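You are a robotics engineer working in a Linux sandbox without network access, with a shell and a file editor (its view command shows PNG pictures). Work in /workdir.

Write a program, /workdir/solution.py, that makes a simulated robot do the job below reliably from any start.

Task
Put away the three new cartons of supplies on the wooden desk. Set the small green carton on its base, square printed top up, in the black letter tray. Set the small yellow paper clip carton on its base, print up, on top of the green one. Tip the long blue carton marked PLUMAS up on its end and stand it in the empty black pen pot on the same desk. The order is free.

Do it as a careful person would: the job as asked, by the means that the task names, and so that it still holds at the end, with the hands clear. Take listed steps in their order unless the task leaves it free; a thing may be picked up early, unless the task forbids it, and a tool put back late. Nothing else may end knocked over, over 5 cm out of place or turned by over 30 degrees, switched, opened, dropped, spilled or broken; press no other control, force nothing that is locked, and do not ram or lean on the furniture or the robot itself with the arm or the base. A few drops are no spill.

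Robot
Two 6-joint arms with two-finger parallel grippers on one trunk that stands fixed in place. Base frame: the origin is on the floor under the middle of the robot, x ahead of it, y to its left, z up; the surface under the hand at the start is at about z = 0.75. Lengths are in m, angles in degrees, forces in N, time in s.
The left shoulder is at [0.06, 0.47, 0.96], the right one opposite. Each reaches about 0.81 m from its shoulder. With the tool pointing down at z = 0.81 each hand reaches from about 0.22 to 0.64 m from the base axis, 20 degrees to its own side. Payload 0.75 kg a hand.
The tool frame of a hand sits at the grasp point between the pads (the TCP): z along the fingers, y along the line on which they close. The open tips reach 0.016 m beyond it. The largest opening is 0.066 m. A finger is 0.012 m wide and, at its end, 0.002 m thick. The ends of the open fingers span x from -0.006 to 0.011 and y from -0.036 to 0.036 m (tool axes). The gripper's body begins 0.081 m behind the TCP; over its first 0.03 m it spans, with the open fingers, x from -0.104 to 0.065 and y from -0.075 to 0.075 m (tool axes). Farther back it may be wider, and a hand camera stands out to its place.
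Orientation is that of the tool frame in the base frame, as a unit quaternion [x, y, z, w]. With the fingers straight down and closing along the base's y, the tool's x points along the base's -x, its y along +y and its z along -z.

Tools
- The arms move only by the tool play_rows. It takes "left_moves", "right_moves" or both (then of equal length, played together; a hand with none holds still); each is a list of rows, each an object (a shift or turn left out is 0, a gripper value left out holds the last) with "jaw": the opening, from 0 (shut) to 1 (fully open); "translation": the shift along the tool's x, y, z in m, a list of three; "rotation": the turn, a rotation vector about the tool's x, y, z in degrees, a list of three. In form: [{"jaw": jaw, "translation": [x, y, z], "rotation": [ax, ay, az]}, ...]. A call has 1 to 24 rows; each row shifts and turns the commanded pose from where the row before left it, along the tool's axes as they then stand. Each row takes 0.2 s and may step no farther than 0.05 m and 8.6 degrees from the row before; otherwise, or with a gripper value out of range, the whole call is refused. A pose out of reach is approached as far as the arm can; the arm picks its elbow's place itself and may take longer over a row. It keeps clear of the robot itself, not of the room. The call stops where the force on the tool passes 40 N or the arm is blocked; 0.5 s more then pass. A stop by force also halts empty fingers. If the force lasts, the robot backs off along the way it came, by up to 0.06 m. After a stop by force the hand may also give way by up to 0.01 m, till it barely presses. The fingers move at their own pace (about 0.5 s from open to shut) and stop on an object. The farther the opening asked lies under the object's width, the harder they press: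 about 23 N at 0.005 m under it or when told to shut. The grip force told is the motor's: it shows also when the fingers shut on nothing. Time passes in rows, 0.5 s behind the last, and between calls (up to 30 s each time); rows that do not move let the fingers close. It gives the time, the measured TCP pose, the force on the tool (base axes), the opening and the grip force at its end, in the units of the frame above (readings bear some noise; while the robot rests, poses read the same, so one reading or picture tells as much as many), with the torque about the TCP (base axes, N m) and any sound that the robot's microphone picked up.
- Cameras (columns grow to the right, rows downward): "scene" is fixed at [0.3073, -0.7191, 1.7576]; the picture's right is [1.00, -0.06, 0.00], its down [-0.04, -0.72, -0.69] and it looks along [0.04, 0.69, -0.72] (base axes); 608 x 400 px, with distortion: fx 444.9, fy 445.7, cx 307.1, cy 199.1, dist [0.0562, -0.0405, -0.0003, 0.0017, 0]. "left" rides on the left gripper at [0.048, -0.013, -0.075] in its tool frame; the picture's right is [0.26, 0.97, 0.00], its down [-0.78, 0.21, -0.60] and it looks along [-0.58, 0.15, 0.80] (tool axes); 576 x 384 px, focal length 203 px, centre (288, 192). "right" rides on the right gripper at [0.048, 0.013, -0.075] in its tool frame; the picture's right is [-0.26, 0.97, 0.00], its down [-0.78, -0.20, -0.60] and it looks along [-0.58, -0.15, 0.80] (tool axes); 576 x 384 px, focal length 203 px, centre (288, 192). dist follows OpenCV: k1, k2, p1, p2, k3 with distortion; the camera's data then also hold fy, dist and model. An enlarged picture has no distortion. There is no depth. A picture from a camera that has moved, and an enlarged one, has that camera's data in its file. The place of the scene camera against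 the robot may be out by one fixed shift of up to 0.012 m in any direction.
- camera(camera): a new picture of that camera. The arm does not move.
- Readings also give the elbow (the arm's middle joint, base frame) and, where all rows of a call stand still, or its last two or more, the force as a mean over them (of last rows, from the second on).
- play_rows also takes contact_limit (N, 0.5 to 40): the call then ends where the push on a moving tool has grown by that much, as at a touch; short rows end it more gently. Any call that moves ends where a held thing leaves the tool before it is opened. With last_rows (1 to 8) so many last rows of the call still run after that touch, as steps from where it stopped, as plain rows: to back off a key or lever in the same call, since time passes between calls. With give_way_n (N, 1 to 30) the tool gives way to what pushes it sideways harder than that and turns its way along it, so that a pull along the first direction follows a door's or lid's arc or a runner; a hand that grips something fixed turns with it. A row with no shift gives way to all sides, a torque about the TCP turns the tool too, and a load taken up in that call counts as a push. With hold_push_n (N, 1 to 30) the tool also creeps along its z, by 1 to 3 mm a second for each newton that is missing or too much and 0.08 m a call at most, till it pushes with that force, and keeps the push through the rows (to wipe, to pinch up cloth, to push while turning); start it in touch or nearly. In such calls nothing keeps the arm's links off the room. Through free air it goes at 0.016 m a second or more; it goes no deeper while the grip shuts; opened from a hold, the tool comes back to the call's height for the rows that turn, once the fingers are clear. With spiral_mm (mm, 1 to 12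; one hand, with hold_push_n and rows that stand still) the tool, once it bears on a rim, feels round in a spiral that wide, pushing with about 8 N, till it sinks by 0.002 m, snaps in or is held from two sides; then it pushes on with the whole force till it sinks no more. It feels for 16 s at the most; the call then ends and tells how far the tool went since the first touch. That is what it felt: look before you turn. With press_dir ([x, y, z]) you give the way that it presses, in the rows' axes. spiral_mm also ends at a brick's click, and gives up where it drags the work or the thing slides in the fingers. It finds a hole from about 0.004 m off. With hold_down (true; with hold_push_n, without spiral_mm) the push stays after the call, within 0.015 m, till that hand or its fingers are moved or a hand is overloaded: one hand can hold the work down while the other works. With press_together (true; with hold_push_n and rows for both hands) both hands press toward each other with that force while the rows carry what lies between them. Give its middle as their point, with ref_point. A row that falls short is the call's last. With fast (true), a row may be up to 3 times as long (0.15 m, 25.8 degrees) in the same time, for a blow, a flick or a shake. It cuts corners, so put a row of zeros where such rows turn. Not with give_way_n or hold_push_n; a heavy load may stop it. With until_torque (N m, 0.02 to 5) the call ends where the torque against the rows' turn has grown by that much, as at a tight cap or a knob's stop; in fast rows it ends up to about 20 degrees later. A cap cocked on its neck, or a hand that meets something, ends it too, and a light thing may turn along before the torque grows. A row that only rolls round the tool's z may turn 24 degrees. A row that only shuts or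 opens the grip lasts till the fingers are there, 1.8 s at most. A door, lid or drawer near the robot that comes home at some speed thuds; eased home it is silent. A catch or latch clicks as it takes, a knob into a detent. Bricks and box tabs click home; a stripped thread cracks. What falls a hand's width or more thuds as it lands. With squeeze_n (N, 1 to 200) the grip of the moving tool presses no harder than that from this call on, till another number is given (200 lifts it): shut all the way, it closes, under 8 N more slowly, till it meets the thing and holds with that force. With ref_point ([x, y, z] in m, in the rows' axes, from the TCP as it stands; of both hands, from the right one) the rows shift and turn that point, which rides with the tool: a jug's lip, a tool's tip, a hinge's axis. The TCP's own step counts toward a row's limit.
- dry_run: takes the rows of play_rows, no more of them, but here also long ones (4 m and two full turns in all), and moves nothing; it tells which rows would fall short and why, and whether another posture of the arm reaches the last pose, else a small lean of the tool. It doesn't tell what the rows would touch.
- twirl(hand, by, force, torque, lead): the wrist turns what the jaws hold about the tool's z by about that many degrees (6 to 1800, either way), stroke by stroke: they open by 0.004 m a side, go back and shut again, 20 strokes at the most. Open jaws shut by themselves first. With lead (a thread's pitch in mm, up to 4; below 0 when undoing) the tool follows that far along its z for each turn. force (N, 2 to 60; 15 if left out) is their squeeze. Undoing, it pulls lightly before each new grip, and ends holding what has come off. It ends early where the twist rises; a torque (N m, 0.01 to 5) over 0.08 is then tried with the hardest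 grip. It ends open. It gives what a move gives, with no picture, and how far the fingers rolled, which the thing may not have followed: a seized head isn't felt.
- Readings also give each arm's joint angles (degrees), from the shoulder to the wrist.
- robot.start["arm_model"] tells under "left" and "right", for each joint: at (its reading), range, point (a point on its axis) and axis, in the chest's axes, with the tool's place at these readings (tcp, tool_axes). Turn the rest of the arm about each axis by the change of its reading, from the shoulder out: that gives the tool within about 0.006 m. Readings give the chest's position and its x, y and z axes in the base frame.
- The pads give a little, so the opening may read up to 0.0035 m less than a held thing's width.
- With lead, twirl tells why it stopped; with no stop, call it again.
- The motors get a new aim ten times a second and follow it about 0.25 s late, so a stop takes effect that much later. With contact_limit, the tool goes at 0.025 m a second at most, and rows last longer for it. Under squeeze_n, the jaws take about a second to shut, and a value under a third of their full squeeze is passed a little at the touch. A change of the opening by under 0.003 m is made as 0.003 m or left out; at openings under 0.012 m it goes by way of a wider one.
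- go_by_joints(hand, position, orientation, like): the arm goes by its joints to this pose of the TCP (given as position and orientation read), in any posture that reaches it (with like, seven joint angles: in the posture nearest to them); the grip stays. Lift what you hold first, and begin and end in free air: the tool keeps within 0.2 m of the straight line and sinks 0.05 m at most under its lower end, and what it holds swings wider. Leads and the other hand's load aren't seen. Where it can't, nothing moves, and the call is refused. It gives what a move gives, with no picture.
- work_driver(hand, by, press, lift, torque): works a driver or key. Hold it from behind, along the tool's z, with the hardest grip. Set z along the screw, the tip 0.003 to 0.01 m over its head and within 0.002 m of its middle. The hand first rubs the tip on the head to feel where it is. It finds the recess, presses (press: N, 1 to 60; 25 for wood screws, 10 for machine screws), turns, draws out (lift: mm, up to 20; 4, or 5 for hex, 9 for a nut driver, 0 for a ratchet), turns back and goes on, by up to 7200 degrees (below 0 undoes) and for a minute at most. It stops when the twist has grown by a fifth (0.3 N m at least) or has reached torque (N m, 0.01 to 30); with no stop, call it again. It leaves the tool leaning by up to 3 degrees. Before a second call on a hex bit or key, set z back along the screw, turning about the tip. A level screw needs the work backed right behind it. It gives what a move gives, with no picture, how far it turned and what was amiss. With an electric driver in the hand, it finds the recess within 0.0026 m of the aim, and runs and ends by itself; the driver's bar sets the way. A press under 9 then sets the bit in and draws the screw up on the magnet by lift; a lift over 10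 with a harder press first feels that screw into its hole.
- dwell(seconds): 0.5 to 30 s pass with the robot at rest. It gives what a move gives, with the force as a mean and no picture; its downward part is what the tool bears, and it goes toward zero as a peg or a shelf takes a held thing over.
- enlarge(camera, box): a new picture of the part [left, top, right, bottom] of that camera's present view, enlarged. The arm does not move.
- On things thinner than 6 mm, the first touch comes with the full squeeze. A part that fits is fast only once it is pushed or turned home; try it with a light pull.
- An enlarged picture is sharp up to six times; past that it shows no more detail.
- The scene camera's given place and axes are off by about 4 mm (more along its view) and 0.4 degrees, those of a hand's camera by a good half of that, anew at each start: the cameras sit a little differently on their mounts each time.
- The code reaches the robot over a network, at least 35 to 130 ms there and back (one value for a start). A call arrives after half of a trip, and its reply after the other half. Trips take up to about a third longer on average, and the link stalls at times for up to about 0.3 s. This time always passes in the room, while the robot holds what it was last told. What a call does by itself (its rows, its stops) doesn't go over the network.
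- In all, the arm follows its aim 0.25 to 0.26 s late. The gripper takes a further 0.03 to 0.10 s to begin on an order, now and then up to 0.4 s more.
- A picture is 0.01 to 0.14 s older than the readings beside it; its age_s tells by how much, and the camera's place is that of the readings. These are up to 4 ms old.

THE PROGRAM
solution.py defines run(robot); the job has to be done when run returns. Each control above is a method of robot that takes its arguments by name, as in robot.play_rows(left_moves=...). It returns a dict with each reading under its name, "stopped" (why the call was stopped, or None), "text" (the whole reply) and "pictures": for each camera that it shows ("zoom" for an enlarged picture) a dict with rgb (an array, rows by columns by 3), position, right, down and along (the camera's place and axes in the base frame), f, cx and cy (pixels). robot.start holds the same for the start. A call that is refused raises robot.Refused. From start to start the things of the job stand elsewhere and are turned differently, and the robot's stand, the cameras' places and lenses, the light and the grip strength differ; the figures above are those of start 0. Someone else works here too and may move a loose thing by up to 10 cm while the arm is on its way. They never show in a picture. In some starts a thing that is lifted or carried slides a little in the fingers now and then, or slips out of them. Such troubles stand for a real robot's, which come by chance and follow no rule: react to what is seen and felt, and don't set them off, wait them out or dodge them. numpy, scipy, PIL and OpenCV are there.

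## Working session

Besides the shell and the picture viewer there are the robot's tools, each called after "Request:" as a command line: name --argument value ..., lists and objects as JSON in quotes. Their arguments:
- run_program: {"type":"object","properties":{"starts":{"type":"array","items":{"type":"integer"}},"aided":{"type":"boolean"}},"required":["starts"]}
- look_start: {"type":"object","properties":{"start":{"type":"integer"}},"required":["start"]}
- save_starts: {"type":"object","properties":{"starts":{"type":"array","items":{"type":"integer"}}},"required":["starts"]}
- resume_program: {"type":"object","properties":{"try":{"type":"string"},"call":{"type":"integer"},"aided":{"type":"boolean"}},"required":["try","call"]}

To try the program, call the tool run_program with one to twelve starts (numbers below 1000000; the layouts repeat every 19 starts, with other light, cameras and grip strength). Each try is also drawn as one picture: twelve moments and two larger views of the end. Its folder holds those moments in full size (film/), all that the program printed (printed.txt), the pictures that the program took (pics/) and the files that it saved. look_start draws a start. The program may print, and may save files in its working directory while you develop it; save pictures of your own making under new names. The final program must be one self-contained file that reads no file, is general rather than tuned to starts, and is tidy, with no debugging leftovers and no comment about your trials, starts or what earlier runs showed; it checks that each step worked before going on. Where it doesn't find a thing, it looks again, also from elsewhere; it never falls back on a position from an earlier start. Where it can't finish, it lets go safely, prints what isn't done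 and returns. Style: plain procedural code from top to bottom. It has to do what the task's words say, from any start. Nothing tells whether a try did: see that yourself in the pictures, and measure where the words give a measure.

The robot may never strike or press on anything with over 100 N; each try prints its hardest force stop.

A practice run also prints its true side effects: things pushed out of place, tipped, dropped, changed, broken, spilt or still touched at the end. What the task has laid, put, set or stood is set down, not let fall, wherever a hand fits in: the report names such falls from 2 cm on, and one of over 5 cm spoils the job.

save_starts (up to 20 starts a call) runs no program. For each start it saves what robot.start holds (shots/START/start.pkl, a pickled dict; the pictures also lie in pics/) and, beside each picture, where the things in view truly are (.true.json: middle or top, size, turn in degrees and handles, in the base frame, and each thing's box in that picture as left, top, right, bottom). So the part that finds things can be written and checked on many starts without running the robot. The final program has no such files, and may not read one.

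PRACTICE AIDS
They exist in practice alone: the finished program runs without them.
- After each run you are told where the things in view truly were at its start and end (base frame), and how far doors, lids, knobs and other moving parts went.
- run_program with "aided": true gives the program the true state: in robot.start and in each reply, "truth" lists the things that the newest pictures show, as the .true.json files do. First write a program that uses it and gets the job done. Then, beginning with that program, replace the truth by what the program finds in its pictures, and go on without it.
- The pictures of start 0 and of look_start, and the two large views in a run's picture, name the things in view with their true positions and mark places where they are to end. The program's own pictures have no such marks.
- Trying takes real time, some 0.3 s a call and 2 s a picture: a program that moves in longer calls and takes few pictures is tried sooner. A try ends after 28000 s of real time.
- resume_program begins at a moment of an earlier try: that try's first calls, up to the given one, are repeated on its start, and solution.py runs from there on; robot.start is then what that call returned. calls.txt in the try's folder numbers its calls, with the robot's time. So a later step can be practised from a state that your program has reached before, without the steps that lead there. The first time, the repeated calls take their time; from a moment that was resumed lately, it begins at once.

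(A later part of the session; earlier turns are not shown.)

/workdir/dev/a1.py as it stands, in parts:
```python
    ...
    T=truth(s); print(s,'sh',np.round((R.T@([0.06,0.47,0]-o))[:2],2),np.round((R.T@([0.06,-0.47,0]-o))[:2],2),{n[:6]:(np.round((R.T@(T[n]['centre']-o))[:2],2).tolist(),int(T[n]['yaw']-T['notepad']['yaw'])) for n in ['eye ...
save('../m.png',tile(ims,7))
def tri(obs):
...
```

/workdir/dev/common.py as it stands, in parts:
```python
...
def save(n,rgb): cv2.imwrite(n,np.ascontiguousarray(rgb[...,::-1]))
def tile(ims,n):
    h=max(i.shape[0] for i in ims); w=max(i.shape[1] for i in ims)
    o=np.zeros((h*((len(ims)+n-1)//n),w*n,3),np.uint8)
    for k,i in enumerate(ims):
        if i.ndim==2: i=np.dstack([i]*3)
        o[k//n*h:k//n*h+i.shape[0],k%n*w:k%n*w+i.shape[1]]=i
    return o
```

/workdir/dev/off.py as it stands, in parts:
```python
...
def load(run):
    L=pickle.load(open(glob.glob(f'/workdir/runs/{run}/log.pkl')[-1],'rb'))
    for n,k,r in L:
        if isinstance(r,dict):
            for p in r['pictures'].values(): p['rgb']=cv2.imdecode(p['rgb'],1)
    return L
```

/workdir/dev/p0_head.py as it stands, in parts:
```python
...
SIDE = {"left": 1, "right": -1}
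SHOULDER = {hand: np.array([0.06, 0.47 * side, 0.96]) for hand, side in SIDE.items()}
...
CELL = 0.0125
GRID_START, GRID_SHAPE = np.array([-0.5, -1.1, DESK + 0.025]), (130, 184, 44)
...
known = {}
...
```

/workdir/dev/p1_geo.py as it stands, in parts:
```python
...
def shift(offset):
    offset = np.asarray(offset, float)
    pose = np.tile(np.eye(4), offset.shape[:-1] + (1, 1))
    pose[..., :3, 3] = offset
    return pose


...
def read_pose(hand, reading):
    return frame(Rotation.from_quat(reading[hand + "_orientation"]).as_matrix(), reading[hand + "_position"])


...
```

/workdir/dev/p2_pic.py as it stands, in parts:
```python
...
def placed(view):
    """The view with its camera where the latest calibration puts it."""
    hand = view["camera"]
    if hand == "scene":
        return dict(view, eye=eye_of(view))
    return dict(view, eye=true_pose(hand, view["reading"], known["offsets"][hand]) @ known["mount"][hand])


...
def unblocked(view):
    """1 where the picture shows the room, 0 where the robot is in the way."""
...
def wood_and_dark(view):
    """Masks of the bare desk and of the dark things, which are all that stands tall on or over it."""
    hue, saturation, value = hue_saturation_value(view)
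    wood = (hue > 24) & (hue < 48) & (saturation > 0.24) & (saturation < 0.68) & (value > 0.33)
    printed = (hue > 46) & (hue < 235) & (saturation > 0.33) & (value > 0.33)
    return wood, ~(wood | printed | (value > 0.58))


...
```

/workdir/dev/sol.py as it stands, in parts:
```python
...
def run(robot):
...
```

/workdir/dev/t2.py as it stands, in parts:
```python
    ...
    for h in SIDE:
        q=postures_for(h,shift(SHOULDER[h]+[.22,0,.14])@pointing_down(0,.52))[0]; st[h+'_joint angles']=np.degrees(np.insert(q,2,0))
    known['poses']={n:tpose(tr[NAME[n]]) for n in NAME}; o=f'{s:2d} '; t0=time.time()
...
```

```bash
cd /workdir; cut -c1-150 runs/007_start2/trace.txt
```

```text
[2 3s] travel left [45.0, -46.0, 124.0, 0.0, 72.0, -0.0] miss [0.0, 0.1, -0.0, 0.2, 0.2, 0.1] at [0.21, 0.31, 1.1] 
[4 6s] travel right [45.0, -46.0, 124.0, 0.0, 72.0, -0.0] miss [0.2, -0.0, -0.1, 0.1, 0.2, 0.1] at [0.21, -0.31, 1.1] 
[8 6s] spot scene green [0.381, -0.093, 0.77] err [-2.0, 24.0, 0.0] yaw 0.8 lk 0.95 
[9 6s] spot scene yellow [0.32, -0.261, 0.763] err [-3.0, 22.0, 0.0] yaw -0.3 lk 0.99 
[10 6s] spot scene blue [0.418, 0.438, 0.762] err [-3.0, 31.0, 0.0] yaw 0.1 lk 0.99 
[13 6s] spot scene pot -  lk 0.99 
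[14 6s] spot left pot [0.738, 0.488, 0.75] err [-3.0, 20.0, -49.0] yaw -62.0 lk 0.99 
[16 11s] travel left [-35.0, -46.0, 124.0, -0.0, 72.0, 0.0] miss [0.3, -0.4, -0.0, -0.3, 0.0, 0.2] at [0.24, 0.6, 1.1] 
[18 14s] travel right [-35.0, -46.0, 124.0, -0.0, 72.0, 0.0] miss [0.1, 0.3, -0.2, -0.2, -0.2, 0.2] at [0.24, -0.6, 1.1] 
[22 16s] travel left [5.0, -46.0, 124.0, 0.0, 72.0, -0.0] miss [0.0, -0.0, 0.2, 0.1, -0.2, -0.1] at [0.28, 0.45, 1.1] 
[23 18s] travel right [5.0, -46.0, 124.0, 0.0, 72.0, -0.0] miss [-0.2, -0.3, 0.3, 0.4, 0.2, 0.2] at [0.28, -0.45, 1.1] 
[26 18s] search_tray [0.7, -0.275, 0.75] err [5.0, 21.0, -32.0] yaw 0.0 (1.2s)
[26 18s] map_room  (1.2s)
[26 18s] plan_move green cost 21.8 right z [0.53, 0.0, -0.85] x [0.85, 0.0, 0.53] 
[30 27s] travel right [67.0, 25.0, 89.0, 1.0, 61.0, -8.0] miss [-0.0, -0.1, 0.0, 0.3, -0.4, 0.1] at [0.24, -0.03, 0.88] 
[31 27s] sight_carton right green moved 23.7 lk 0.95 tilt 0.2 z 0.7698 err [7.0, 4.0, -0.0] yaw 2.8 off [-0.0, -0.2, -0.0, -1.5, 1.1, -0.7] 
[32 29s] travel right [66.0, 24.0, 93.0, -2.0, 68.0, -25.0] miss [0.0, -0.3, 0.2, -0.2, -0.2, 0.1] at [0.24, -0.08, 0.88] 
[33 29s] sight_carton right green moved 11.8 lk 0.97 tilt 0.3 z 0.7695 err [3.0, -4.0, -1.0] yaw -0.3 off [0.0, -0.2, -0.0, -1.9, 1.4, 2.5] 
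[37 35s] travel right [42.0, 24.0, 85.0, 5.0, 73.0, 64.0] miss [0.0, 0.2, 0.0, 0.2, -0.1, -0.1] at [0.39, -0.15, 0.91] 
[38 35s] sight_carton right green moved 4.2 lk 1.0 tilt 2.8 z 0.7696 err [1.0, -3.0, -0.0] yaw -0.7 off [0.0, 0.1, -0.5, -2.0, 1.4, 3.2] 
[38 35s] map_room  (1.2s)
[38 35s] plan_move green cost 22.6 right z [0.0, 0.41, -0.91] x [0.0, 0.91, 0.41] 
[40 40s] travel right [33.0, 24.0, 101.0, 30.0, 51.0, 90.0] miss [-0.1, 0.2, -0.0, -0.0, 0.1, -0.4] at [0.39, -0.16, 0.86] 
[41 40s] sight_carton right green moved 3.4 lk 1.0 tilt 0.4 z 0.7702 err [0.0, -3.0, 0.0] yaw -0.6 off [0.0, 0.1, -0.5, -2.0, 1.4, 3.2] 
[42 42s] glide miss(tool) [-0.9, 0.8, 0.1] dz -0.5 ang 0.1 F [-11.0, -9.0, 4.0] 
[43 42s] sight_carton right green moved 0.8 lk 1.0 tilt 0.5 z 0.7707 err [0.0, -3.0, 1.0] yaw -0.7 
[44 43s] glide miss(tool) [-0.2, -0.9, 0.5] dz -0.6 ang 0.3 F [-11.0, -10.0, 6.0] 
[45 43s] sight_carton right green moved 0.5 lk 0.99 tilt 0.6 z 0.7709 err [1.0, -3.0, 1.0] yaw -0.4 
[46 45s] glide miss(tool) [0.5, 0.6, 0.5] dz -0.2 ang 0.4 F [-12.0, -10.0, 6.0] 
[47 45s] sight_carton right green moved 1.3 lk 0.97 tilt 1.7 z 0.7710 err [0.0, -3.0, 1.0] yaw -0.5 
[49 46s] sight_load slid 5.6 lk 0.96 w 58.7 F 10.6 pad [-0.8, 0.2, -0.6] tilt 4.8 err [1.0, -1.0, 1.0] yaw -0.2 
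[50 49s] glide miss(tool) [-0.2, 0.5, -1.3] dz 1.1 ang 0.3 F [-3.0, 0.0, -10.0] 
[51 49s] sight_load slid 0.2 lk 0.97 w 58.7 F 10.9 pad [-0.8, 0.2, -0.6] tilt 4.6 err [1.0, -2.0, 2.0] yaw -0.4 
[53 51s] REFUSED go_by_joints it found no way there; nothing moved
[54 52s] glide miss(tool) [-2.1, -2.1, 1.4] dz -1.9 ang 0.6 F [-22.0, -12.0, -18.0] 
[56 56s] travel right [29.0, 15.0, 104.0, 23.0, 56.0, 108.0] miss [0.1, -0.3, 0.1, -0.3, 0.2, -0.5] at [0.4, -0.21, 0.91] 
[57 56s] sight_load slid 2.1 lk 0.97 w 58.7 F 10.6 pad [-0.8, 0.5, -0.7] tilt 1.6 err [1.0, -3.0, 2.0] yaw 0.8 
[58 59s] glide miss(tool) [0.3, -0.7, -1.2] dz 1.2 ang 0.2 F [1.0, 2.0, 6.0] 
[59 59s] sight_load slid 0.4 lk 0.97 w 58.7 F 10.0 pad [-0.7, 0.5, -0.7] tilt 0.1 err [1.0, -3.0, 1.0] yaw 0.2 
[60 61s] glide miss(tool) [-0.4, 1.0, -1.4] dz 1.1 ang 0.2 F [3.0, 1.0, 4.0] 
[61 62s] glide miss(tool) [1.7, 1.2, -2.3] dz 2.7 ang 0.6 F [4.0, 1.0, 8.0] 
[61 62s] lower_till_touch True at 2.7 
[63 66s] glide miss(tool) [-1.9, -0.6, 0.5] dz -1.1 ang 0.2 F [-2.0, -1.0, -9.0] 
[64 66s] sight_carton right green moved 3.9 lk 1.0 tilt 0.5 z 0.7697 err [0.0, -4.0, -0.0] yaw -0.4 
[68 78s] travel right [5.0, -46.0, 124.0, 0.0, 72.0, -0.0] miss [0.0, -0.5, -0.2, 0.1, 0.2, -0.5] at [0.28, -0.45, 1.1] 
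[68 78s] plan_move green cost 18.3 right z [0.0, 0.41, -0.91] x [0.0, -0.91, -0.41] 
[70 82s] travel right [24.0, 16.0, 113.0, 32.0, 45.0, -87.0] miss [0.2, -0.2, -0.1, -0.2, -0.1, -0.2] at [0.4, -0.24, 0.86] 
[71 82s] sight_carton right green moved 2.2 lk 0.98 tilt 0.5 z 0.7699 err [1.0, -3.0, -0.0] yaw 0.5 off [0.0, 0.1, -0.4, -2.0, 1.3, 3.1] 
[72 84s] glide miss(tool) [-0.9, 0.2, -1.6] dz 1.8 ang 0.5 F [-11.0, -7.0, 3.0] 
[73 84s] sight_carton right green moved 0.9 lk 0.98 tilt 0.6 z 0.7706 err [1.0, -3.0, 1.0] yaw 0.7 
[74 85s] glide miss(tool) [-1.6, -0.2, -0.3] dz 0.9 ang 0.3 F [-10.0, -6.0, 5.0] 
[75 85s] sight_carton right green moved 0.5 lk 0.98 tilt 0.8 z 0.7704 err [1.0, -3.0, 0.0] yaw 0.9 
[76 87s] glide miss(tool) [0.3, -0.5, 0.3] dz -0.4 ang 0.1 F [-10.0, -6.0, 6.0] 
[77 87s] sight_carton right green moved 1.3 lk 0.97 tilt 0.5 z 0.7711 err [1.0, -3.0, 1.0] yaw 0.5 
[79 88s] sight_load slid 0.9 lk 0.97 w 59.0 F 10.0 pad [-0.4, 0.6, -0.9] tilt 0.5 err [1.0, -2.0, 1.0] yaw 0.4 
[80 91s] glide miss(tool) [0.7, -0.2, 1.2] dz -1.3 ang 0.2 F [-2.0, -1.0, -10.0] 
[81 91s] sight_load slid 0.2 lk 0.96 w 59.0 F 9.9 pad [-0.5, 0.5, -0.8] tilt 0.7 err [1.0, -3.0, 0.0] yaw 0.3 
[83 94s] travel right [26.0, 41.0, 60.0, -13.0, 57.0, 30.0] miss [0.1, 0.4, -0.0, -0.0, 0.3, 0.0] at [0.62, -0.24, 0.9] 
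[84 94s] sight_load slid 0.7 lk 0.94 w 59.0 F 9.7 pad [-0.4, 0.6, -0.7] tilt 0.9 err [1.0, -7.0, 1.0] yaw -0.0 
[85 94s] fit_tray 0.38 moved 1 err [5.0, 22.0, -32.0] yaw 0.0 
[86 97s] glide miss(tool) [5.8, -1.6, 4.2] dz -6.3 ang 1.3 F [6.0, 1.0, 5.0] 
[87 97s] sight_load slid 0.8 lk 0.95 w 59.0 F 9.9 pad [-0.3, 0.7, -0.9] tilt 0.9 err [1.0, -7.0, 2.0] yaw 0.9 
[88 99s] glide miss(tool) [-0.6, -0.8, -0.9] dz 1.1 ang 0.3 F [-20.0, -9.0, 4.0] 
[89 100s] glide miss(tool) [-0.3, -1.0, -0.8] dz 0.9 ang 0.2 F [8.0, 5.0, 6.0] 
[90 101s] glide miss(tool) [-2.6, 0.4, -3.2] dz 4.0 ang 0.6 F [-20.0, -9.0, 6.0] 
[90 101s] lower_till_touch True at 1.0 
[92 104s] glide miss(tool) [1.2, -1.3, 0.1] dz -0.6 ang 0.5 F [22.0, 10.0, -2.0] 
[93 104s] sight_carton right green moved 2.7 lk 0.97 tilt 0.6 z 0.7742 err [1.0, -7.0, 0.0] yaw -0.2 
[93 104s] put_away green True (1.9s)
[93 104s] plan_move yellow cost 14.1 right z [0.53, 0.0, -0.85] x [-0.85, 0.0, -0.53] 
[96 109s] travel right [64.0, 17.0, 118.0, -34.0, 62.0, 132.0] miss [-0.1, -0.4, -0.1, -0.0, -0.3, 0.1] at [0.29, -0.22, 0.85] 
[97 109s] sight_carton right yellow moved 27.7 lk 0.98 tilt 0.0 z 0.7626 err [1.0, -4.0, -0.0] yaw -1.1 off [0.0, 0.1, -0.5, -2.0, 1.3, 3.1] 
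[98 112s] glide miss(tool) [-0.4, 2.0, -1.9] dz 1.8 ang 0.8 F [1.0, 4.0, 6.0] 
[99 112s] sight_carton right yellow moved 1.4 lk 0.98 tilt 0.1 z 0.7631 err [1.0, -3.0, 0.0] yaw -1.0 
[100 113s] glide miss(tool) [-0.4, 0.5, -0.0] dz 0.2 ang 0.3 F [2.0, 6.0, 6.0] 
[101 113s] sight_carton right yellow moved 0.6 lk 0.97 tilt 0.4 z 0.7634 err [1.0, -3.0, 0.0] yaw -1.0 
[102 114s] glide miss(tool) [0.1, -1.2, -0.4] dz 0.2 ang 0.4 F [0.0, 3.0, 5.0] 
[103 114s] sight_carton right yellow moved 0.4 lk 0.97 tilt 0.5 z 0.7635 err [1.0, -3.0, 1.0] yaw -1.0 
[105 116s] sight_load slid 2.3 lk 0.96 w 47.5 F 10.3 pad [-0.4, 0.0, -0.7] tilt 0.2 err [1.0, -3.0, 0.0] yaw -0.3 
[106 119s] glide miss(tool) [0.3, 2.2, 0.3] dz -0.4 ang 0.4 F [-1.0, -3.0, -11.0] 
[107 119s] sight_load slid 0.1 lk 0.97 w 47.5 F 10.4 pad [-0.4, 0.0, -0.8] tilt 0.9 err [1.0, -4.0, 0.0] yaw -0.5 
[109 122s] travel right [19.0, 24.0, 83.0, -12.0, 60.0, 40.0] miss [0.1, 0.3, 0.3, -0.5, -0.2, 0.1] at [0.55, -0.34, 0.93] 
[110 122s] sight_carton right green moved 2.0 lk 0.94 tilt 0.6 z 0.7733 err [2.0, -7.0, -1.0] yaw 0.2 
[110 122s] sight_destination moved 2.0 err [2.0, -7.0, -1.0] yaw 0.2 
[112 125s] travel right [30.0, 42.0, 63.0, -28.0, 55.0, 57.0] miss [-0.1, 0.3, 0.3, 0.5, 0.1, -0.3] at [0.62, -0.23, 0.89] 
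[113 125s] sight_load slid 1.0 lk 0.96 w 47.5 F 10.9 pad [-0.3, -0.0, -0.7] tilt 1.1 err [1.0, -8.0, 2.0] yaw -0.5 
[114 127s] glide miss(tool) [3.7, -0.5, 2.1] dz -3.7 ang 0.8 F [6.0, 3.0, 4.0] 
[115 127s] sight_load slid 0.6 lk 0.96 w 47.5 F 10.2 pad [-0.4, -0.1, -0.6] tilt 0.7 err [2.0, -7.0, 1.0] yaw -0.7 
[116 129s] glide miss(tool) [1.5, -1.1, -0.1] dz -0.7 ang 0.3 F [-10.0, -6.0, 6.0] 
[117 130s] glide miss(tool) [-1.0, 0.7, -1.6] dz 1.9 ang 0.5 F [-12.0, -8.0, 5.0] 
[118 130s] glide miss(tool) [-3.1, 1.3, -3.4] dz 4.5 ang 0.4 F [-20.0, -12.0, 6.0] 
[118 130s] lower_till_touch True at 1.5 
[120 136s] glide miss(tool) [-0.5, -0.8, -0.9] dz 1.1 ang 0.2 F [0.0, -2.0, -7.0] 
[121 136s] sight_carton right yellow moved 1.8 lk 0.98 tilt 0.7 z 0.8077 err [1.0, -8.0, 1.0] yaw -1.6 
[121 136s] put_away yellow True (1.8s)
[124 140s] travel right [5.0, -46.0, 124.0, 0.0, 72.0, -0.0] miss [0.2, -0.0, -0.1, -0.3, 0.3, 0.2] at [0.28, -0.45, 1.1] 
[124 140s] plan_move blue cost 25.3 left z [0.14, 0.0, -0.99] x [0.99, 0.0, 0.14] 
[127 145s] travel left [5.0, -3.0, 134.0, 0.0, 44.0, -0.0] miss [0.1, -0.3, 0.2, 0.1, 0.0, 0.1] at [0.35, 0.44, 0.87] 
[128 145s] sight_carton left blue moved 34.9 lk 0.99 tilt 0.4 z 0.7623 err [6.0, 0.0, 0.0] yaw 2.8 off [-0.0, 0.0, -0.0, 1.5, -1.3, 1.0] 
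[130 148s] travel left [13.0, 20.0, 93.0, 4.0, 70.0, 46.0] miss [0.0, 0.3, -0.2, 0.0, 0.1, 0.0] at [0.47, 0.36, 0.9] 
[131 148s] sight_carton left blue moved 6.7 lk 0.99 tilt 0.6 z 0.7617 err [1.0, -2.0, -0.0] yaw 0.9 off [-0.0, -0.4, 0.3, 1.6, -0.9, -1.2] 
[133 151s] travel left [7.0, 12.0, 105.0, -4.0, 66.0, -46.0] miss [-0.0, 0.1, -0.2, -0.1, 0.1, 0.1] at [0.44, 0.44, 0.9] 
[134 151s] sight_carton left blue moved 4.3 lk 0.98 tilt 0.5 z 0.7619 err [2.0, -5.0, -0.0] yaw 0.1 off [-0.0, -0.4, 0.2, 2.0, -0.8, -2.0] 
[134 151s] map_room  (1.2s)
[134 151s] plan_move blue cost 20.3 left z [-0.14, 0.0, -0.99] x [0.99, 0.0, -0.14] 
[136 155s] travel left [11.0, 15.0, 112.0, -1.0, 45.0, 6.0] miss [0.0, 0.2, -0.1, -0.1, 0.1, 0.1] at [0.45, 0.4, 0.86] 
[137 155s] sight_carton left blue moved 2.2 lk 0.99 tilt 0.2 z 0.7618 err [2.0, -4.0, -0.0] yaw 0.3 off [-0.0, -0.4, 0.1, 1.8, -0.7, -1.9] 
[138 157s] glide miss(tool) [1.1, -0.4, -0.5] dz 0.4 ang 0.2 F [2.0, 0.0, 6.0] 
[139 157s] sight_carton left blue moved 1.6 lk 0.99 tilt 0.1 z 0.7631 err [2.0, -4.0, 1.0] yaw 0.2 
[140 158s] glide miss(tool) [-1.0, 0.8, -0.2] dz 0.3 ang 0.3 F [-11.0, 2.0, 5.0] 
[141 158s] sight_carton left blue moved 0.8 lk 0.98 tilt 0.4 z 0.7636 err [2.0, -4.0, 2.0] yaw 0.3 
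[142 160s] glide miss(tool) [-1.3, -0.2, -0.5] dz 0.6 ang 0.4 F [-9.0, 3.0, 5.0] 
[143 160s] sight_carton left blue moved 0.6 lk 0.98 tilt 0.7 z 0.7636 err [2.0, -4.0, 2.0] yaw 0.4 
[145 162s] sight_load slid 1.4 lk 0.97 w 53.9 F 9.8 pad [-42.6, 0.7, 0.4] tilt 0.3 err [3.0, -4.0, 1.0] yaw 0.1 
[146 164s] glide miss(tool) [-0.8, 0.3, 1.0] dz -0.9 ang 0.2 F [1.0, 1.0, -10.0] 
[147 164s] sight_load slid 0.9 lk 0.97 w 53.9 F 10.0 pad [-42.8, 0.7, 0.3] tilt 0.7 err [1.0, -4.0, 0.0] yaw -0.3 
[149 167s] travel left [19.0, 47.0, 59.0, -50.0, 37.0, 66.0] miss [0.0, 0.6, 0.0, 1.0, 0.4, -0.6] at [0.73, 0.33, 0.91] 
[150 167s] sight_destination moved 32.7 err [1.0, -13.0, -49.0] yaw -62.0 
[154 174s] travel left [2.0, 39.0, 89.0, 3.0, -47.0, -2.0] miss [0.0, 0.5, 0.1, -0.5, 0.4, 0.5] at [0.73, 0.45, 0.99] 
[155 174s] sight_load slid 4.8 lk 0.95 w 53.9 F 10.1 pad [-43.1, 0.2, 0.6] tilt 2.2 err [4.0, -8.0, 3.0] yaw 46.1 
[156 175s] glide miss(tool) [8.5, -0.1, -1.7] dz -8.6 ang 1.4 F [-15.0, 2.0, 6.0] 
[157 175s] sight_load slid 0.8 lk 0.94 w 53.9 F 10.0 pad [-43.2, 0.1, 0.6] tilt 1.6 err [3.0, -8.0, 4.0] yaw 103.0 
[158 176s] glide miss(tool) [2.2, 0.0, 0.0] dz -2.1 ang 0.3 F [-16.0, 2.0, 6.0] 
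[159 176s] sight_load slid 0.6 lk 0.93 w 53.9 F 10.0 pad [-43.0, 0.1, 0.7] tilt 0.1 err [4.0, -8.0, 3.0] yaw 84.3 
[160 178s] glide miss(tool) [0.6, -0.8, -0.1] dz -0.6 ang 0.1 F [-14.0, 1.0, 8.0] 
[161 178s] sight_load TROUBLE the blue carton cannot be made out in the fingers
[161 178s] put_away TROUBLE the blue carton cannot be made out in the fingers
[162 181s] glide miss(tool) [4.9, 0.4, -1.0] dz -5.0 ang 0.5 F [18.0, 0.0, -11.0] 
[164 185s] travel left [-17.0, 27.0, 84.0, 10.0, 64.0, -82.0] miss [2.0, 1.1, -0.3, 2.4, -0.7, -1.1] at [0.54, 0.56, 0.89] 
[165 185s] sight_load slid 19.4 lk 0.91 w 55.2 F 13.9 pad [-38.1, -0.7, -1.0] tilt 5.5 err [1.0, -5.0, 5.0] yaw 1.3 
[167 188s] travel left [-17.0, 25.0, 89.0, -1.0, 49.0, -13.0] miss [0.1, -0.4, 0.2, 0.5, -0.3, -0.5] at [0.55, 0.62, 0.9] 
[168 188s] sight_load slid 11.5 lk 0.97 w 55.0 F 13.1 pad [-34.4, 0.7, 0.5] tilt 5.4 err [5.0, -7.0, 1.0] yaw 0.5 
[170 190s] travel left [-19.0, 26.0, 86.0, 4.0, 54.0, -15.0] miss [0.1, -0.6, 0.3, 0.1, -0.1, -0.3] at [0.55, 0.62, 0.9] 
[171 190s] sight_load slid 1.1 lk 0.97 w 55.0 F 13.1 pad [-34.1, 0.8, 0.6] tilt 0.9 err [4.0, -7.0, 0.0] yaw -0.4 
[172 192s] glide miss(tool) [-0.7, -0.4, -2.1] dz 2.2 ang 0.6 F [2.0, 1.0, 5.0] 
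[173 192s] sight_load slid 0.3 lk 0.97 w 55.0 F 12.7 pad [-34.1, 0.7, 0.6] tilt 0.7 err [5.0, -6.0, 2.0] yaw -0.2 
[174 193s] glide miss(tool) [0.3, -0.1, -0.8] dz 0.7 ang 0.1 F [2.0, 0.0, 6.0] 
[175 193s] sight_load slid 0.2 lk 0.97 w 55.0 F 13.5 pad [-34.1, 0.8, 0.6] tilt 0.1 err [5.0, -6.0, 2.0] yaw 0.2 
[176 195s] glide miss(tool) [-0.4, 0.0, 0.3] dz -0.2 ang 0.3 F [2.0, -0.0, 6.0] 
[177 195s] sight_load slid 0.2 lk 0.96 w 55.0 F 12.8 pad [-34.1, 0.8, 0.6] tilt 0.1 err [5.0, -6.0, 2.0] yaw 0.2 
[178 197s] glide miss(tool) [-0.6, -0.4, 0.4] dz -0.3 ang 0.3 F [3.0, 0.0, 7.0] 
[179 198s] glide miss(tool) [-1.2, -0.3, -1.5] dz 1.7 ang 0.3 F [-3.0, -1.0, 8.0] 
[180 199s] glide miss(tool) [-4.5, 0.6, -3.7] dz 4.7 ang 0.9 F [-12.0, -5.0, 13.0] 
[180 199s] lower_till_touch True at 1.7 
[182 203s] glide miss(tool) [-2.0, 0.4, -3.9] dz 4.3 ang 0.6 F [0.0, -1.0, -10.0] 
[183 203s] sight_carton left blue moved 1.7 lk 0.99 tilt 0.1 z 0.7624 err [5.0, -6.0, 0.0] yaw 0.1 
[185 206s] travel left [5.0, -46.0, 124.0, 0.0, 72.0, -0.0] miss [0.1, 0.1, -0.3, -0.3, 0.1, -0.0] at [0.28, 0.45, 1.1] 
[185 206s] plan_move blue cost 23.2 left z [0.0, 0.0, -1.0] x [1.0, 0.0, 0.0] 
[187 210s] travel left [-17.0, 40.0, 67.0, 0.0, 72.0, -17.0] miss [0.1, 0.1, 0.1, 0.0, 0.0, 0.0] at [0.56, 0.62, 0.86] 
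[188 210s] sight_carton left blue moved 1.7 lk 0.99 tilt 0.6 z 0.7632 err [5.0, -6.0, 1.0] yaw -0.0 off [-0.0, -0.2, -0.0, 1.7, -0.8, -1.9] 
[189 212s] glide miss(tool) [-2.2, 0.0, 0.6] dz -0.6 ang 0.6 F [5.0, 1.0, 6.0] 
[190 212s] sight_carton left blue moved 1.2 lk 0.99 tilt 0.6 z 0.7633 err [5.0, -6.0, 1.0] yaw 0.1 
[191 213s] glide miss(tool) [1.8, 0.4, 1.1] dz -1.1 ang 0.5 F [-4.0, -1.0, 5.0] 
[192 213s] sight_carton left blue moved 0.9 lk 0.98 tilt 0.6 z 0.7639 err [5.0, -6.0, 2.0] yaw 0.2 
[193 215s] glide miss(tool) [-0.7, -0.3, -1.1] dz 1.1 ang 0.3 F [-1.0, 0.0, 5.0] 
[194 215s] sight_carton left blue moved 0.6 lk 0.98 tilt 1.0 z 0.7642 err [5.0, -6.0, 2.0] yaw 0.2 
[196 216s] sight_load slid 1.8 lk 0.97 w 53.9 F 10.5 pad [-42.7, 0.5, 1.3] tilt 0.6 err [5.0, -6.0, 1.0] yaw 0.2 
[197 219s] glide miss(tool) [0.4, 0.2, -1.7] dz 1.7 ang 0.4 F [1.0, -0.0, -9.0] 
[198 219s] sight_load slid 0.2 lk 0.97 w 53.9 F 10.5 pad [-42.7, 0.5, 1.3] tilt 0.5 err [6.0, -6.0, 1.0] yaw 0.3 
[199 221s] travel left [-13.0, 24.0, 91.0, 24.0, 22.0, -32.0] miss [-0.1, 0.5, -0.1, -0.3, 0.5, 0.3] at [0.64, 0.57, 0.94] 
[200 221s] sight_destination moved 6.1 err [2.0, -6.0, -49.0] yaw -62.0 
[202 224s] travel left [1.0, 36.0, 89.0, 3.0, -36.0, -3.0] miss [-0.0, 0.2, -0.4, 0.1, 0.3, 0.1] at [0.73, 0.46, 1.0] 
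[203 224s] sight_load slid 6.9 lk 0.89 w 53.9 F 10.9 pad [-42.3, 0.4, 3.1] tilt 2.0 err [5.0, -8.0, 3.0] yaw 154.0 
[204 226s] glide miss(tool) [2.0, -0.2, -1.3] dz -2.0 ang 0.4 F [3.0, 2.0, 6.0] 
[205 226s] sight_load slid 1.5 lk 0.92 w 53.9 F 10.6 pad [-42.9, 0.0, 2.2] tilt 0.6 err [4.0, -8.0, 3.0] yaw 143.9 
[206 227s] glide miss(tool) [-0.0, -0.2, -0.3] dz -0.0 ang 0.3 F [-15.0, 1.0, 6.0] 
[207 227s] sight_load slid 0.2 lk 0.92 w 53.9 F 11.1 pad [-42.9, 0.0, 2.3] tilt 0.3 err [4.0, -9.0, 4.0] yaw 132.3 
[208 229s] glide miss(tool) [-0.8, -1.8, -0.3] dz 0.8 ang 0.3 F [-14.0, 0.0, 7.0] 
[209 229s] sight_load TROUBLE the blue carton cannot be made out in the fingers
[209 229s] put_away TROUBLE the blue carton cannot be made out in the fingers
[210 232s] glide miss(tool) [7.7, 0.6, 0.3] dz -7.7 ang 1.0 F [-2.0, 0.0, -10.0] 
[212 236s] travel left [-15.0, 23.0, 89.0, 4.0, 63.0, -108.0] miss [-0.2, 2.6, -0.2, -0.2, 0.3, 0.4] at [0.51, 0.58, 0.88] 
[213 236s] sight_load slid 10.8 lk 0.96 w 53.9 F 10.8 pad [-42.5, 0.9, 1.7] tilt 5.0 err [6.0, -7.0, -0.0] yaw 0.0 
[215 238s] travel left [-13.0, 27.0, 83.0, -0.0, 72.0, -103.0] miss [0.1, -0.2, -0.3, -0.1, -0.2, 0.0] at [0.51, 0.58, 0.9] 
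[216 238s] sight_load slid 0.3 lk 0.97 w 53.9 F 10.6 pad [-42.5, 0.9, 1.6] tilt 0.5 err [6.0, -7.0, -1.0] yaw -0.1 
[217 240s] glide miss(tool) [0.7, 4.0, 1.0] dz -1.1 ang 0.8 F [3.0, 0.0, 6.0] 
[218 240s] sight_load slid 0.2 lk 0.97 w 53.9 F 10.9 pad [-42.5, 0.9, 1.6] tilt 0.5 err [5.0, -6.0, -0.0] yaw -0.6 
[219 241s] glide miss(tool) [0.8, 0.9, -0.2] dz 0.2 ang 0.4 F [2.0, 1.0, 5.0] 
[220 241s] sight_load slid 0.2 lk 0.97 w 53.9 F 10.6 pad [-42.5, 0.9, 1.6] tilt 0.5 err [5.0, -7.0, 0.0] yaw 0.1 
[221 243s] glide miss(tool) [0.1, -0.8, -0.3] dz 0.4 ang 0.2 F [0.0, 0.0, 4.0] 
[222 243s] sight_load slid 0.1 lk 0.96 w 53.9 F 10.8 pad [-42.5, 0.9, 1.6] tilt 0.3 err [5.0, -7.0, 0.0] yaw -0.1 
[223 245s] glide miss(tool) [0.3, 1.9, -0.3] dz 0.2 ang 0.1 F [-14.0, -4.0, 4.0] 
[224 246s] glide miss(tool) [0.3, 1.9, -0.4] dz 0.4 ang 0.4 F [7.0, 2.0, 7.0] 
[225 247s] glide miss(tool) [0.2, 1.8, -3.4] dz 3.4 ang 0.4 F [0.0, -1.0, 11.0] 
[225 247s] lower_till_touch True at 0.4 
[227 252s] glide miss(tool) [1.2, 2.0, -3.9] dz 3.8 ang 1.0 F [0.0, -0.0, -9.0] 
[228 252s] sight_carton left blue moved 1.2 lk 0.99 tilt 0.9 z 0.7621 err [5.0, -7.0, 0.0] yaw 0.2 
[231 256s] travel left [5.0, -46.0, 124.0, 0.0, 72.0, -0.0] miss [-0.1, 0.2, -0.1, 0.0, 0.0, 0.1] at [0.28, 0.45, 1.1] 
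```

View /workdir/runs/007_start2/film.png

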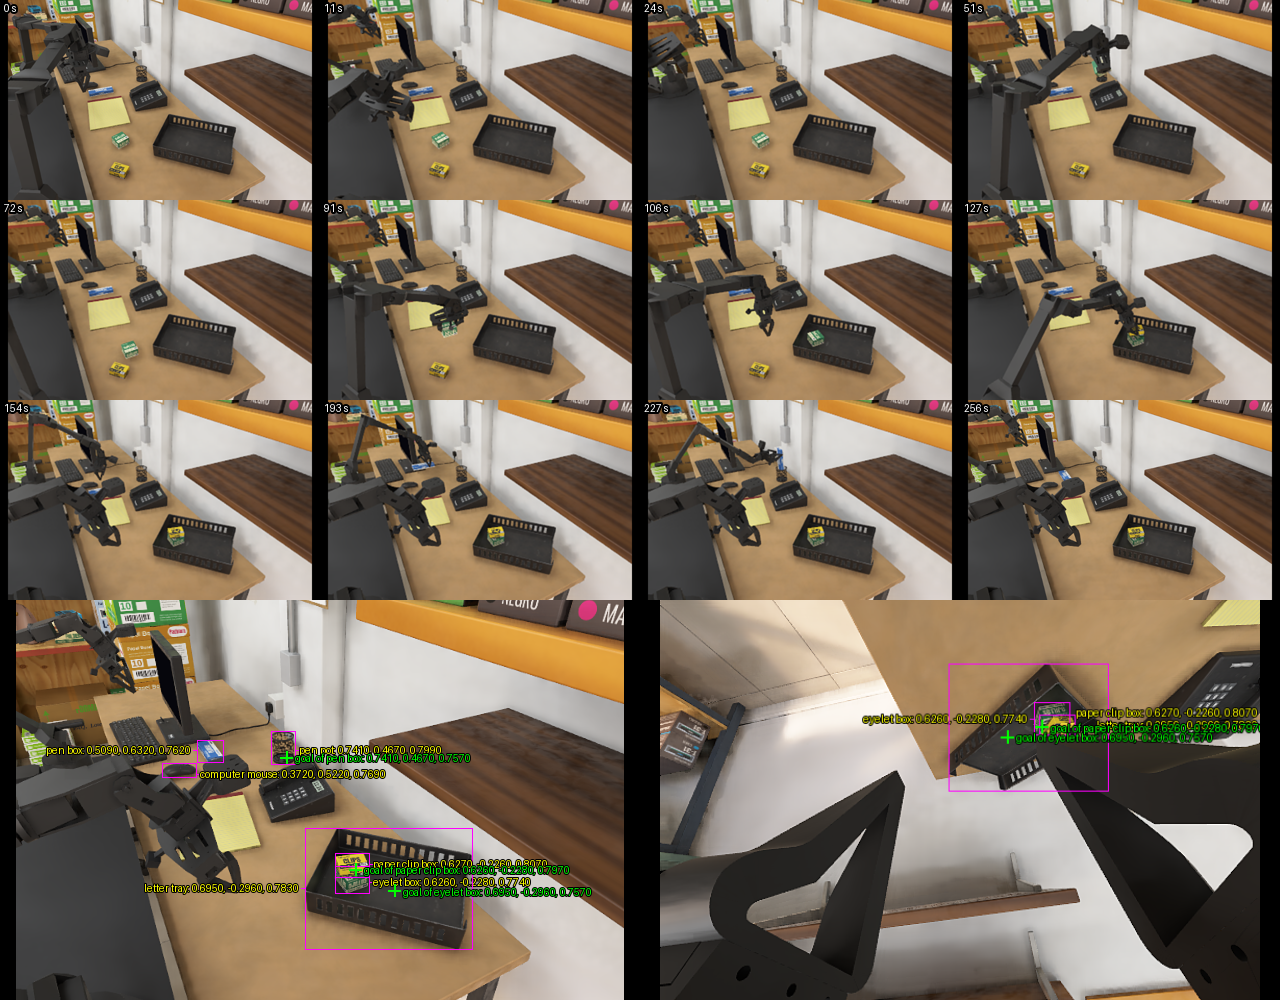

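```bash
cd /workdir/dev; cat >> off.py <<'EOF'
class Done(BaseException): pass
class Fake:
    class Refused(Exception): pass
    def __init__(s,L,upto=10**9): s.L=L; s.i=0; s.start=L[0][2]; s.upto=upto
    def __getattr__(s,n):
        def f(**k):
            s.i+=1
            if s.i>=min(len(s.L),s.upto+1): raise Done()
            m,kk,r=s.L[s.i]
            if m!=n: print('diverged at',s.i,m,n); raise Done()
            if isinstance(r,str): raise s.Refused(r)
            return r
        return f
def replay(L,upto):
    try: S.run(Fake(L,upto))
    except Done: pass
def views(L):
    "all pictures of a log as (index, kind, view)"
    rd=L[0][2]; out=[]
    for i,(n,k,r) in enumerate(L):
        if isinstance(r,str) or i==0: continue
        if n in('camera','enlarge'): out.append((i,n,dict(list(r['pictures'].values())[0],camera=k['camera'],reading=rd,truth={t['name']:t for t in r.get('truth') or []})))
        else: rd=r
    return out
def full(v): v=placed(v); v['open']=unblocked(v); return v
def roompic():
    solid=known['room']<0; top=np.where(solid.any(2),solid.shape[2]-np.argmax(solid[...,::-1],2),0)
    ims=[]
    for k in (2,10,18,26,34):
        im=np.dstack([solid[...,k]*255,(known['bare']>0)*120,0*top]).astype(np.uint8)
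        for n,p in list(known['poses'].items())+[(h,shift(SHOULDER[h])) for h in SIDE]:
            c=np.round((p[:2,3]-GRID_START[:2])/CELL).astype(int); cv2.circle(im,(int(c[1]),int(c[0])),2,(0,200,255),-1)
        ims.append(cv2.resize(im[::-1,::-1],None,fx=2,fy=2,interpolation=0))
    return ims
EOF
cat > t3.py <<'EOF'
from off import *
L=load('007_start2'); replay(L,134)
ims=roompic()
for v in known['views'][3:]:
    w,d=wood_and_dark(v); im=v['rgb'].copy(); im[d]=im[d]//2+np.array([0,0,127],np.uint8); im[w]=im[w]//2+np.array([0,127,0],np.uint8); im[v['open']==0,0]=200
    ims.append(cv2.resize(im,(368,250)))
C.save('../m.png',C.tile(ims,4))
for i in (52,53):
    print(L[i][1], L[i][2] if isinstance(L[i][2],str) else L[i][2]['text'][:300])
print(L[50][2]['right_joint angles'])
for i in (83,86,154,156):
    h='right' if i<100 else 'left'
    print(i,np.round(L[i][1].get('like',[0]),1),L[i][2][h+'_joint angles'],L[i][1].get('position'),L[i][2][h+'_position'])
EOF
python3 t3.py
```

```text
Trouble: it found no way there; nothing moved.
{'hand': 'right', 'position': [0.49517123821523856, -0.1469946249732318, 1.1820181395037352], 'orientation': [0.06515912546887029, 0.9319805024745516, 0.3149605199641269, 0.16723188164743366], 'like': [29.93349414233511, 15.316715256066889, 0.0, 55.67860779502159, 19.295783925357373, 71.7651152304005, 38.070200871272675]} t: 51.0
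left_position: [0.2791, 0.4493, 1.0985]
left_orientation: [0.045, 0.965, -0.012, 0.258]
left_contact_force: [0.8, 2.5, 3.5]
left_torque: [-0.06, 0.08, -0.02]
left_width: 0.066
left_grip_force: 0.1
left_joint angles: [5.3, -45.9, 0.0, 124.3, 0.1, 71.6, -0.2]
left_elbow: [-0.1131, 0.4861, 1.21
{'hand': 'right', 'position': [0.4624090180935264, -0.2618561609053188, 1.4059145901507732], 'orientation': [-0.35482727113873197, 0.7767459364151036, 0.09030529673782448, 0.512453228402318], 'like': [22.750041989050818, 12.998838628275374, 0.0, 17.372349734822663, 10.477484498075416, 87.46175445122317, -20.49563743078884]} it found no way there; nothing moved
[37.3, 21.3, 0.0, 94.8, 28.2, 55.9, 96.7]
83 [ 25.9  41.1   0.   59.3 -10.9  56.4  27.6] [26.1, 41.6, 0.0, 60.3, -10.8, 56.4, 27.3] [0.628558217401111, -0.22913569542927611, 0.9117403098552976] [0.623, -0.2292, 0.9002]
86 [0] [26.1, 49.2, 0.0, 66.6, -13.9, 43.5, 32.1] None [0.621, -0.2317, 0.7972]
154 [  1.9  39.7   0.   88.2   0.8 -46.3  -0.4] [1.9, 40.3, 0.0, 88.8, 0.3, -45.7, 0.0] [0.7321574070591816, 0.4502019191420239, 0.9969644992543635] [0.7305, 0.448, 0.9837]
156 [0] [3.1, 43.2, 0.0, 88.4, 5.8, -49.3, -4.4] None [0.7302, 0.4494, 0.9646]
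```

View /workdir/m.png

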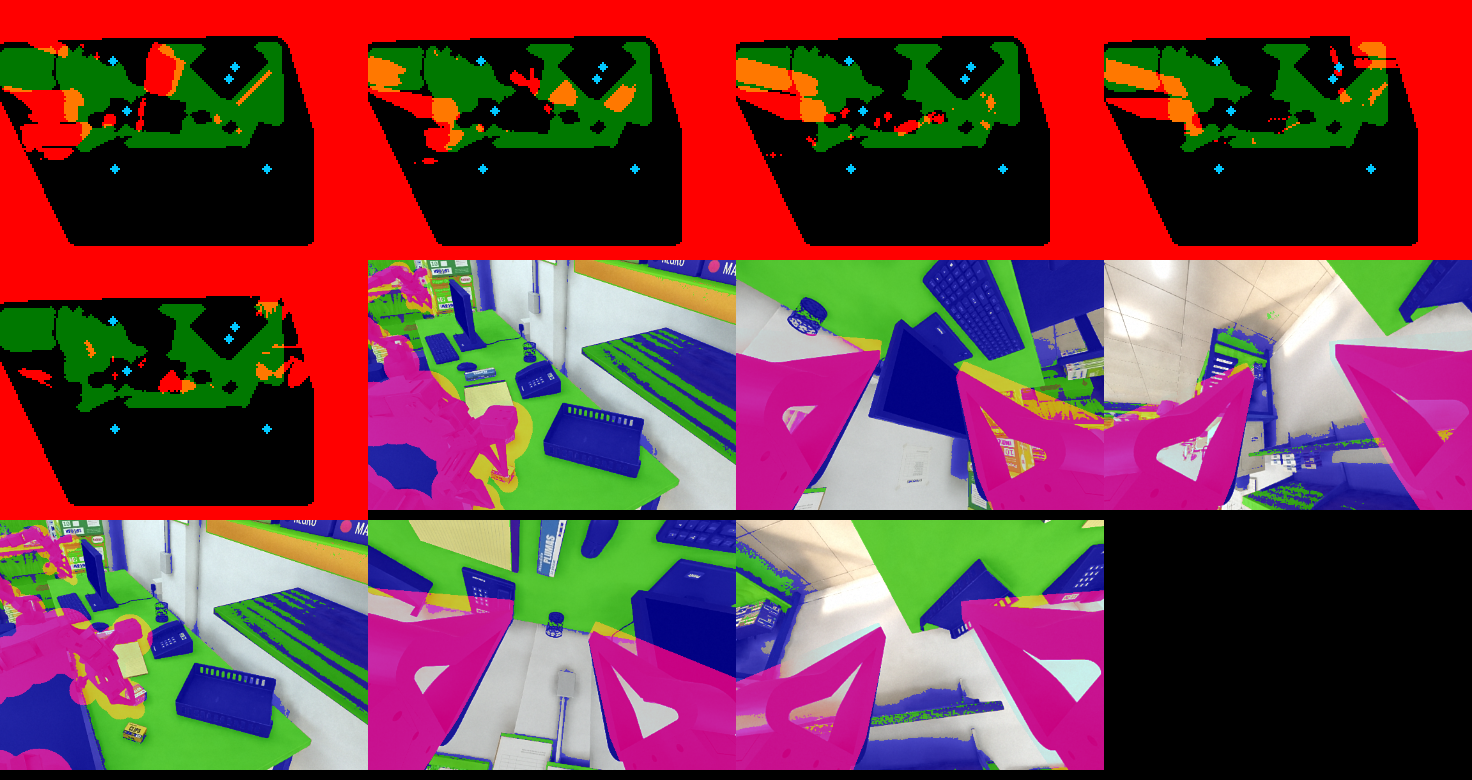

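```bash
cd /workdir/dev; cat > t4.py <<'EOF'
from off import *
import sys
L=load(sys.argv[1]); ims=[]
for i in map(int,sys.argv[2:]):
    im=cv2.resize(list(L[i][2]['pictures'].values())[0]['rgb'],(480,320),interpolation=cv2.INTER_AREA); cv2.putText(im,str(i),(5,20),0,.7,(255,0,0),2); ims.append(im)
C.save('../m.png',C.tile(ims,min(3,len(ims))))
EOF
python3 t4.py 007_start2 13 38 49 84 110 150 200 155 161
```

```text
(no output)
```

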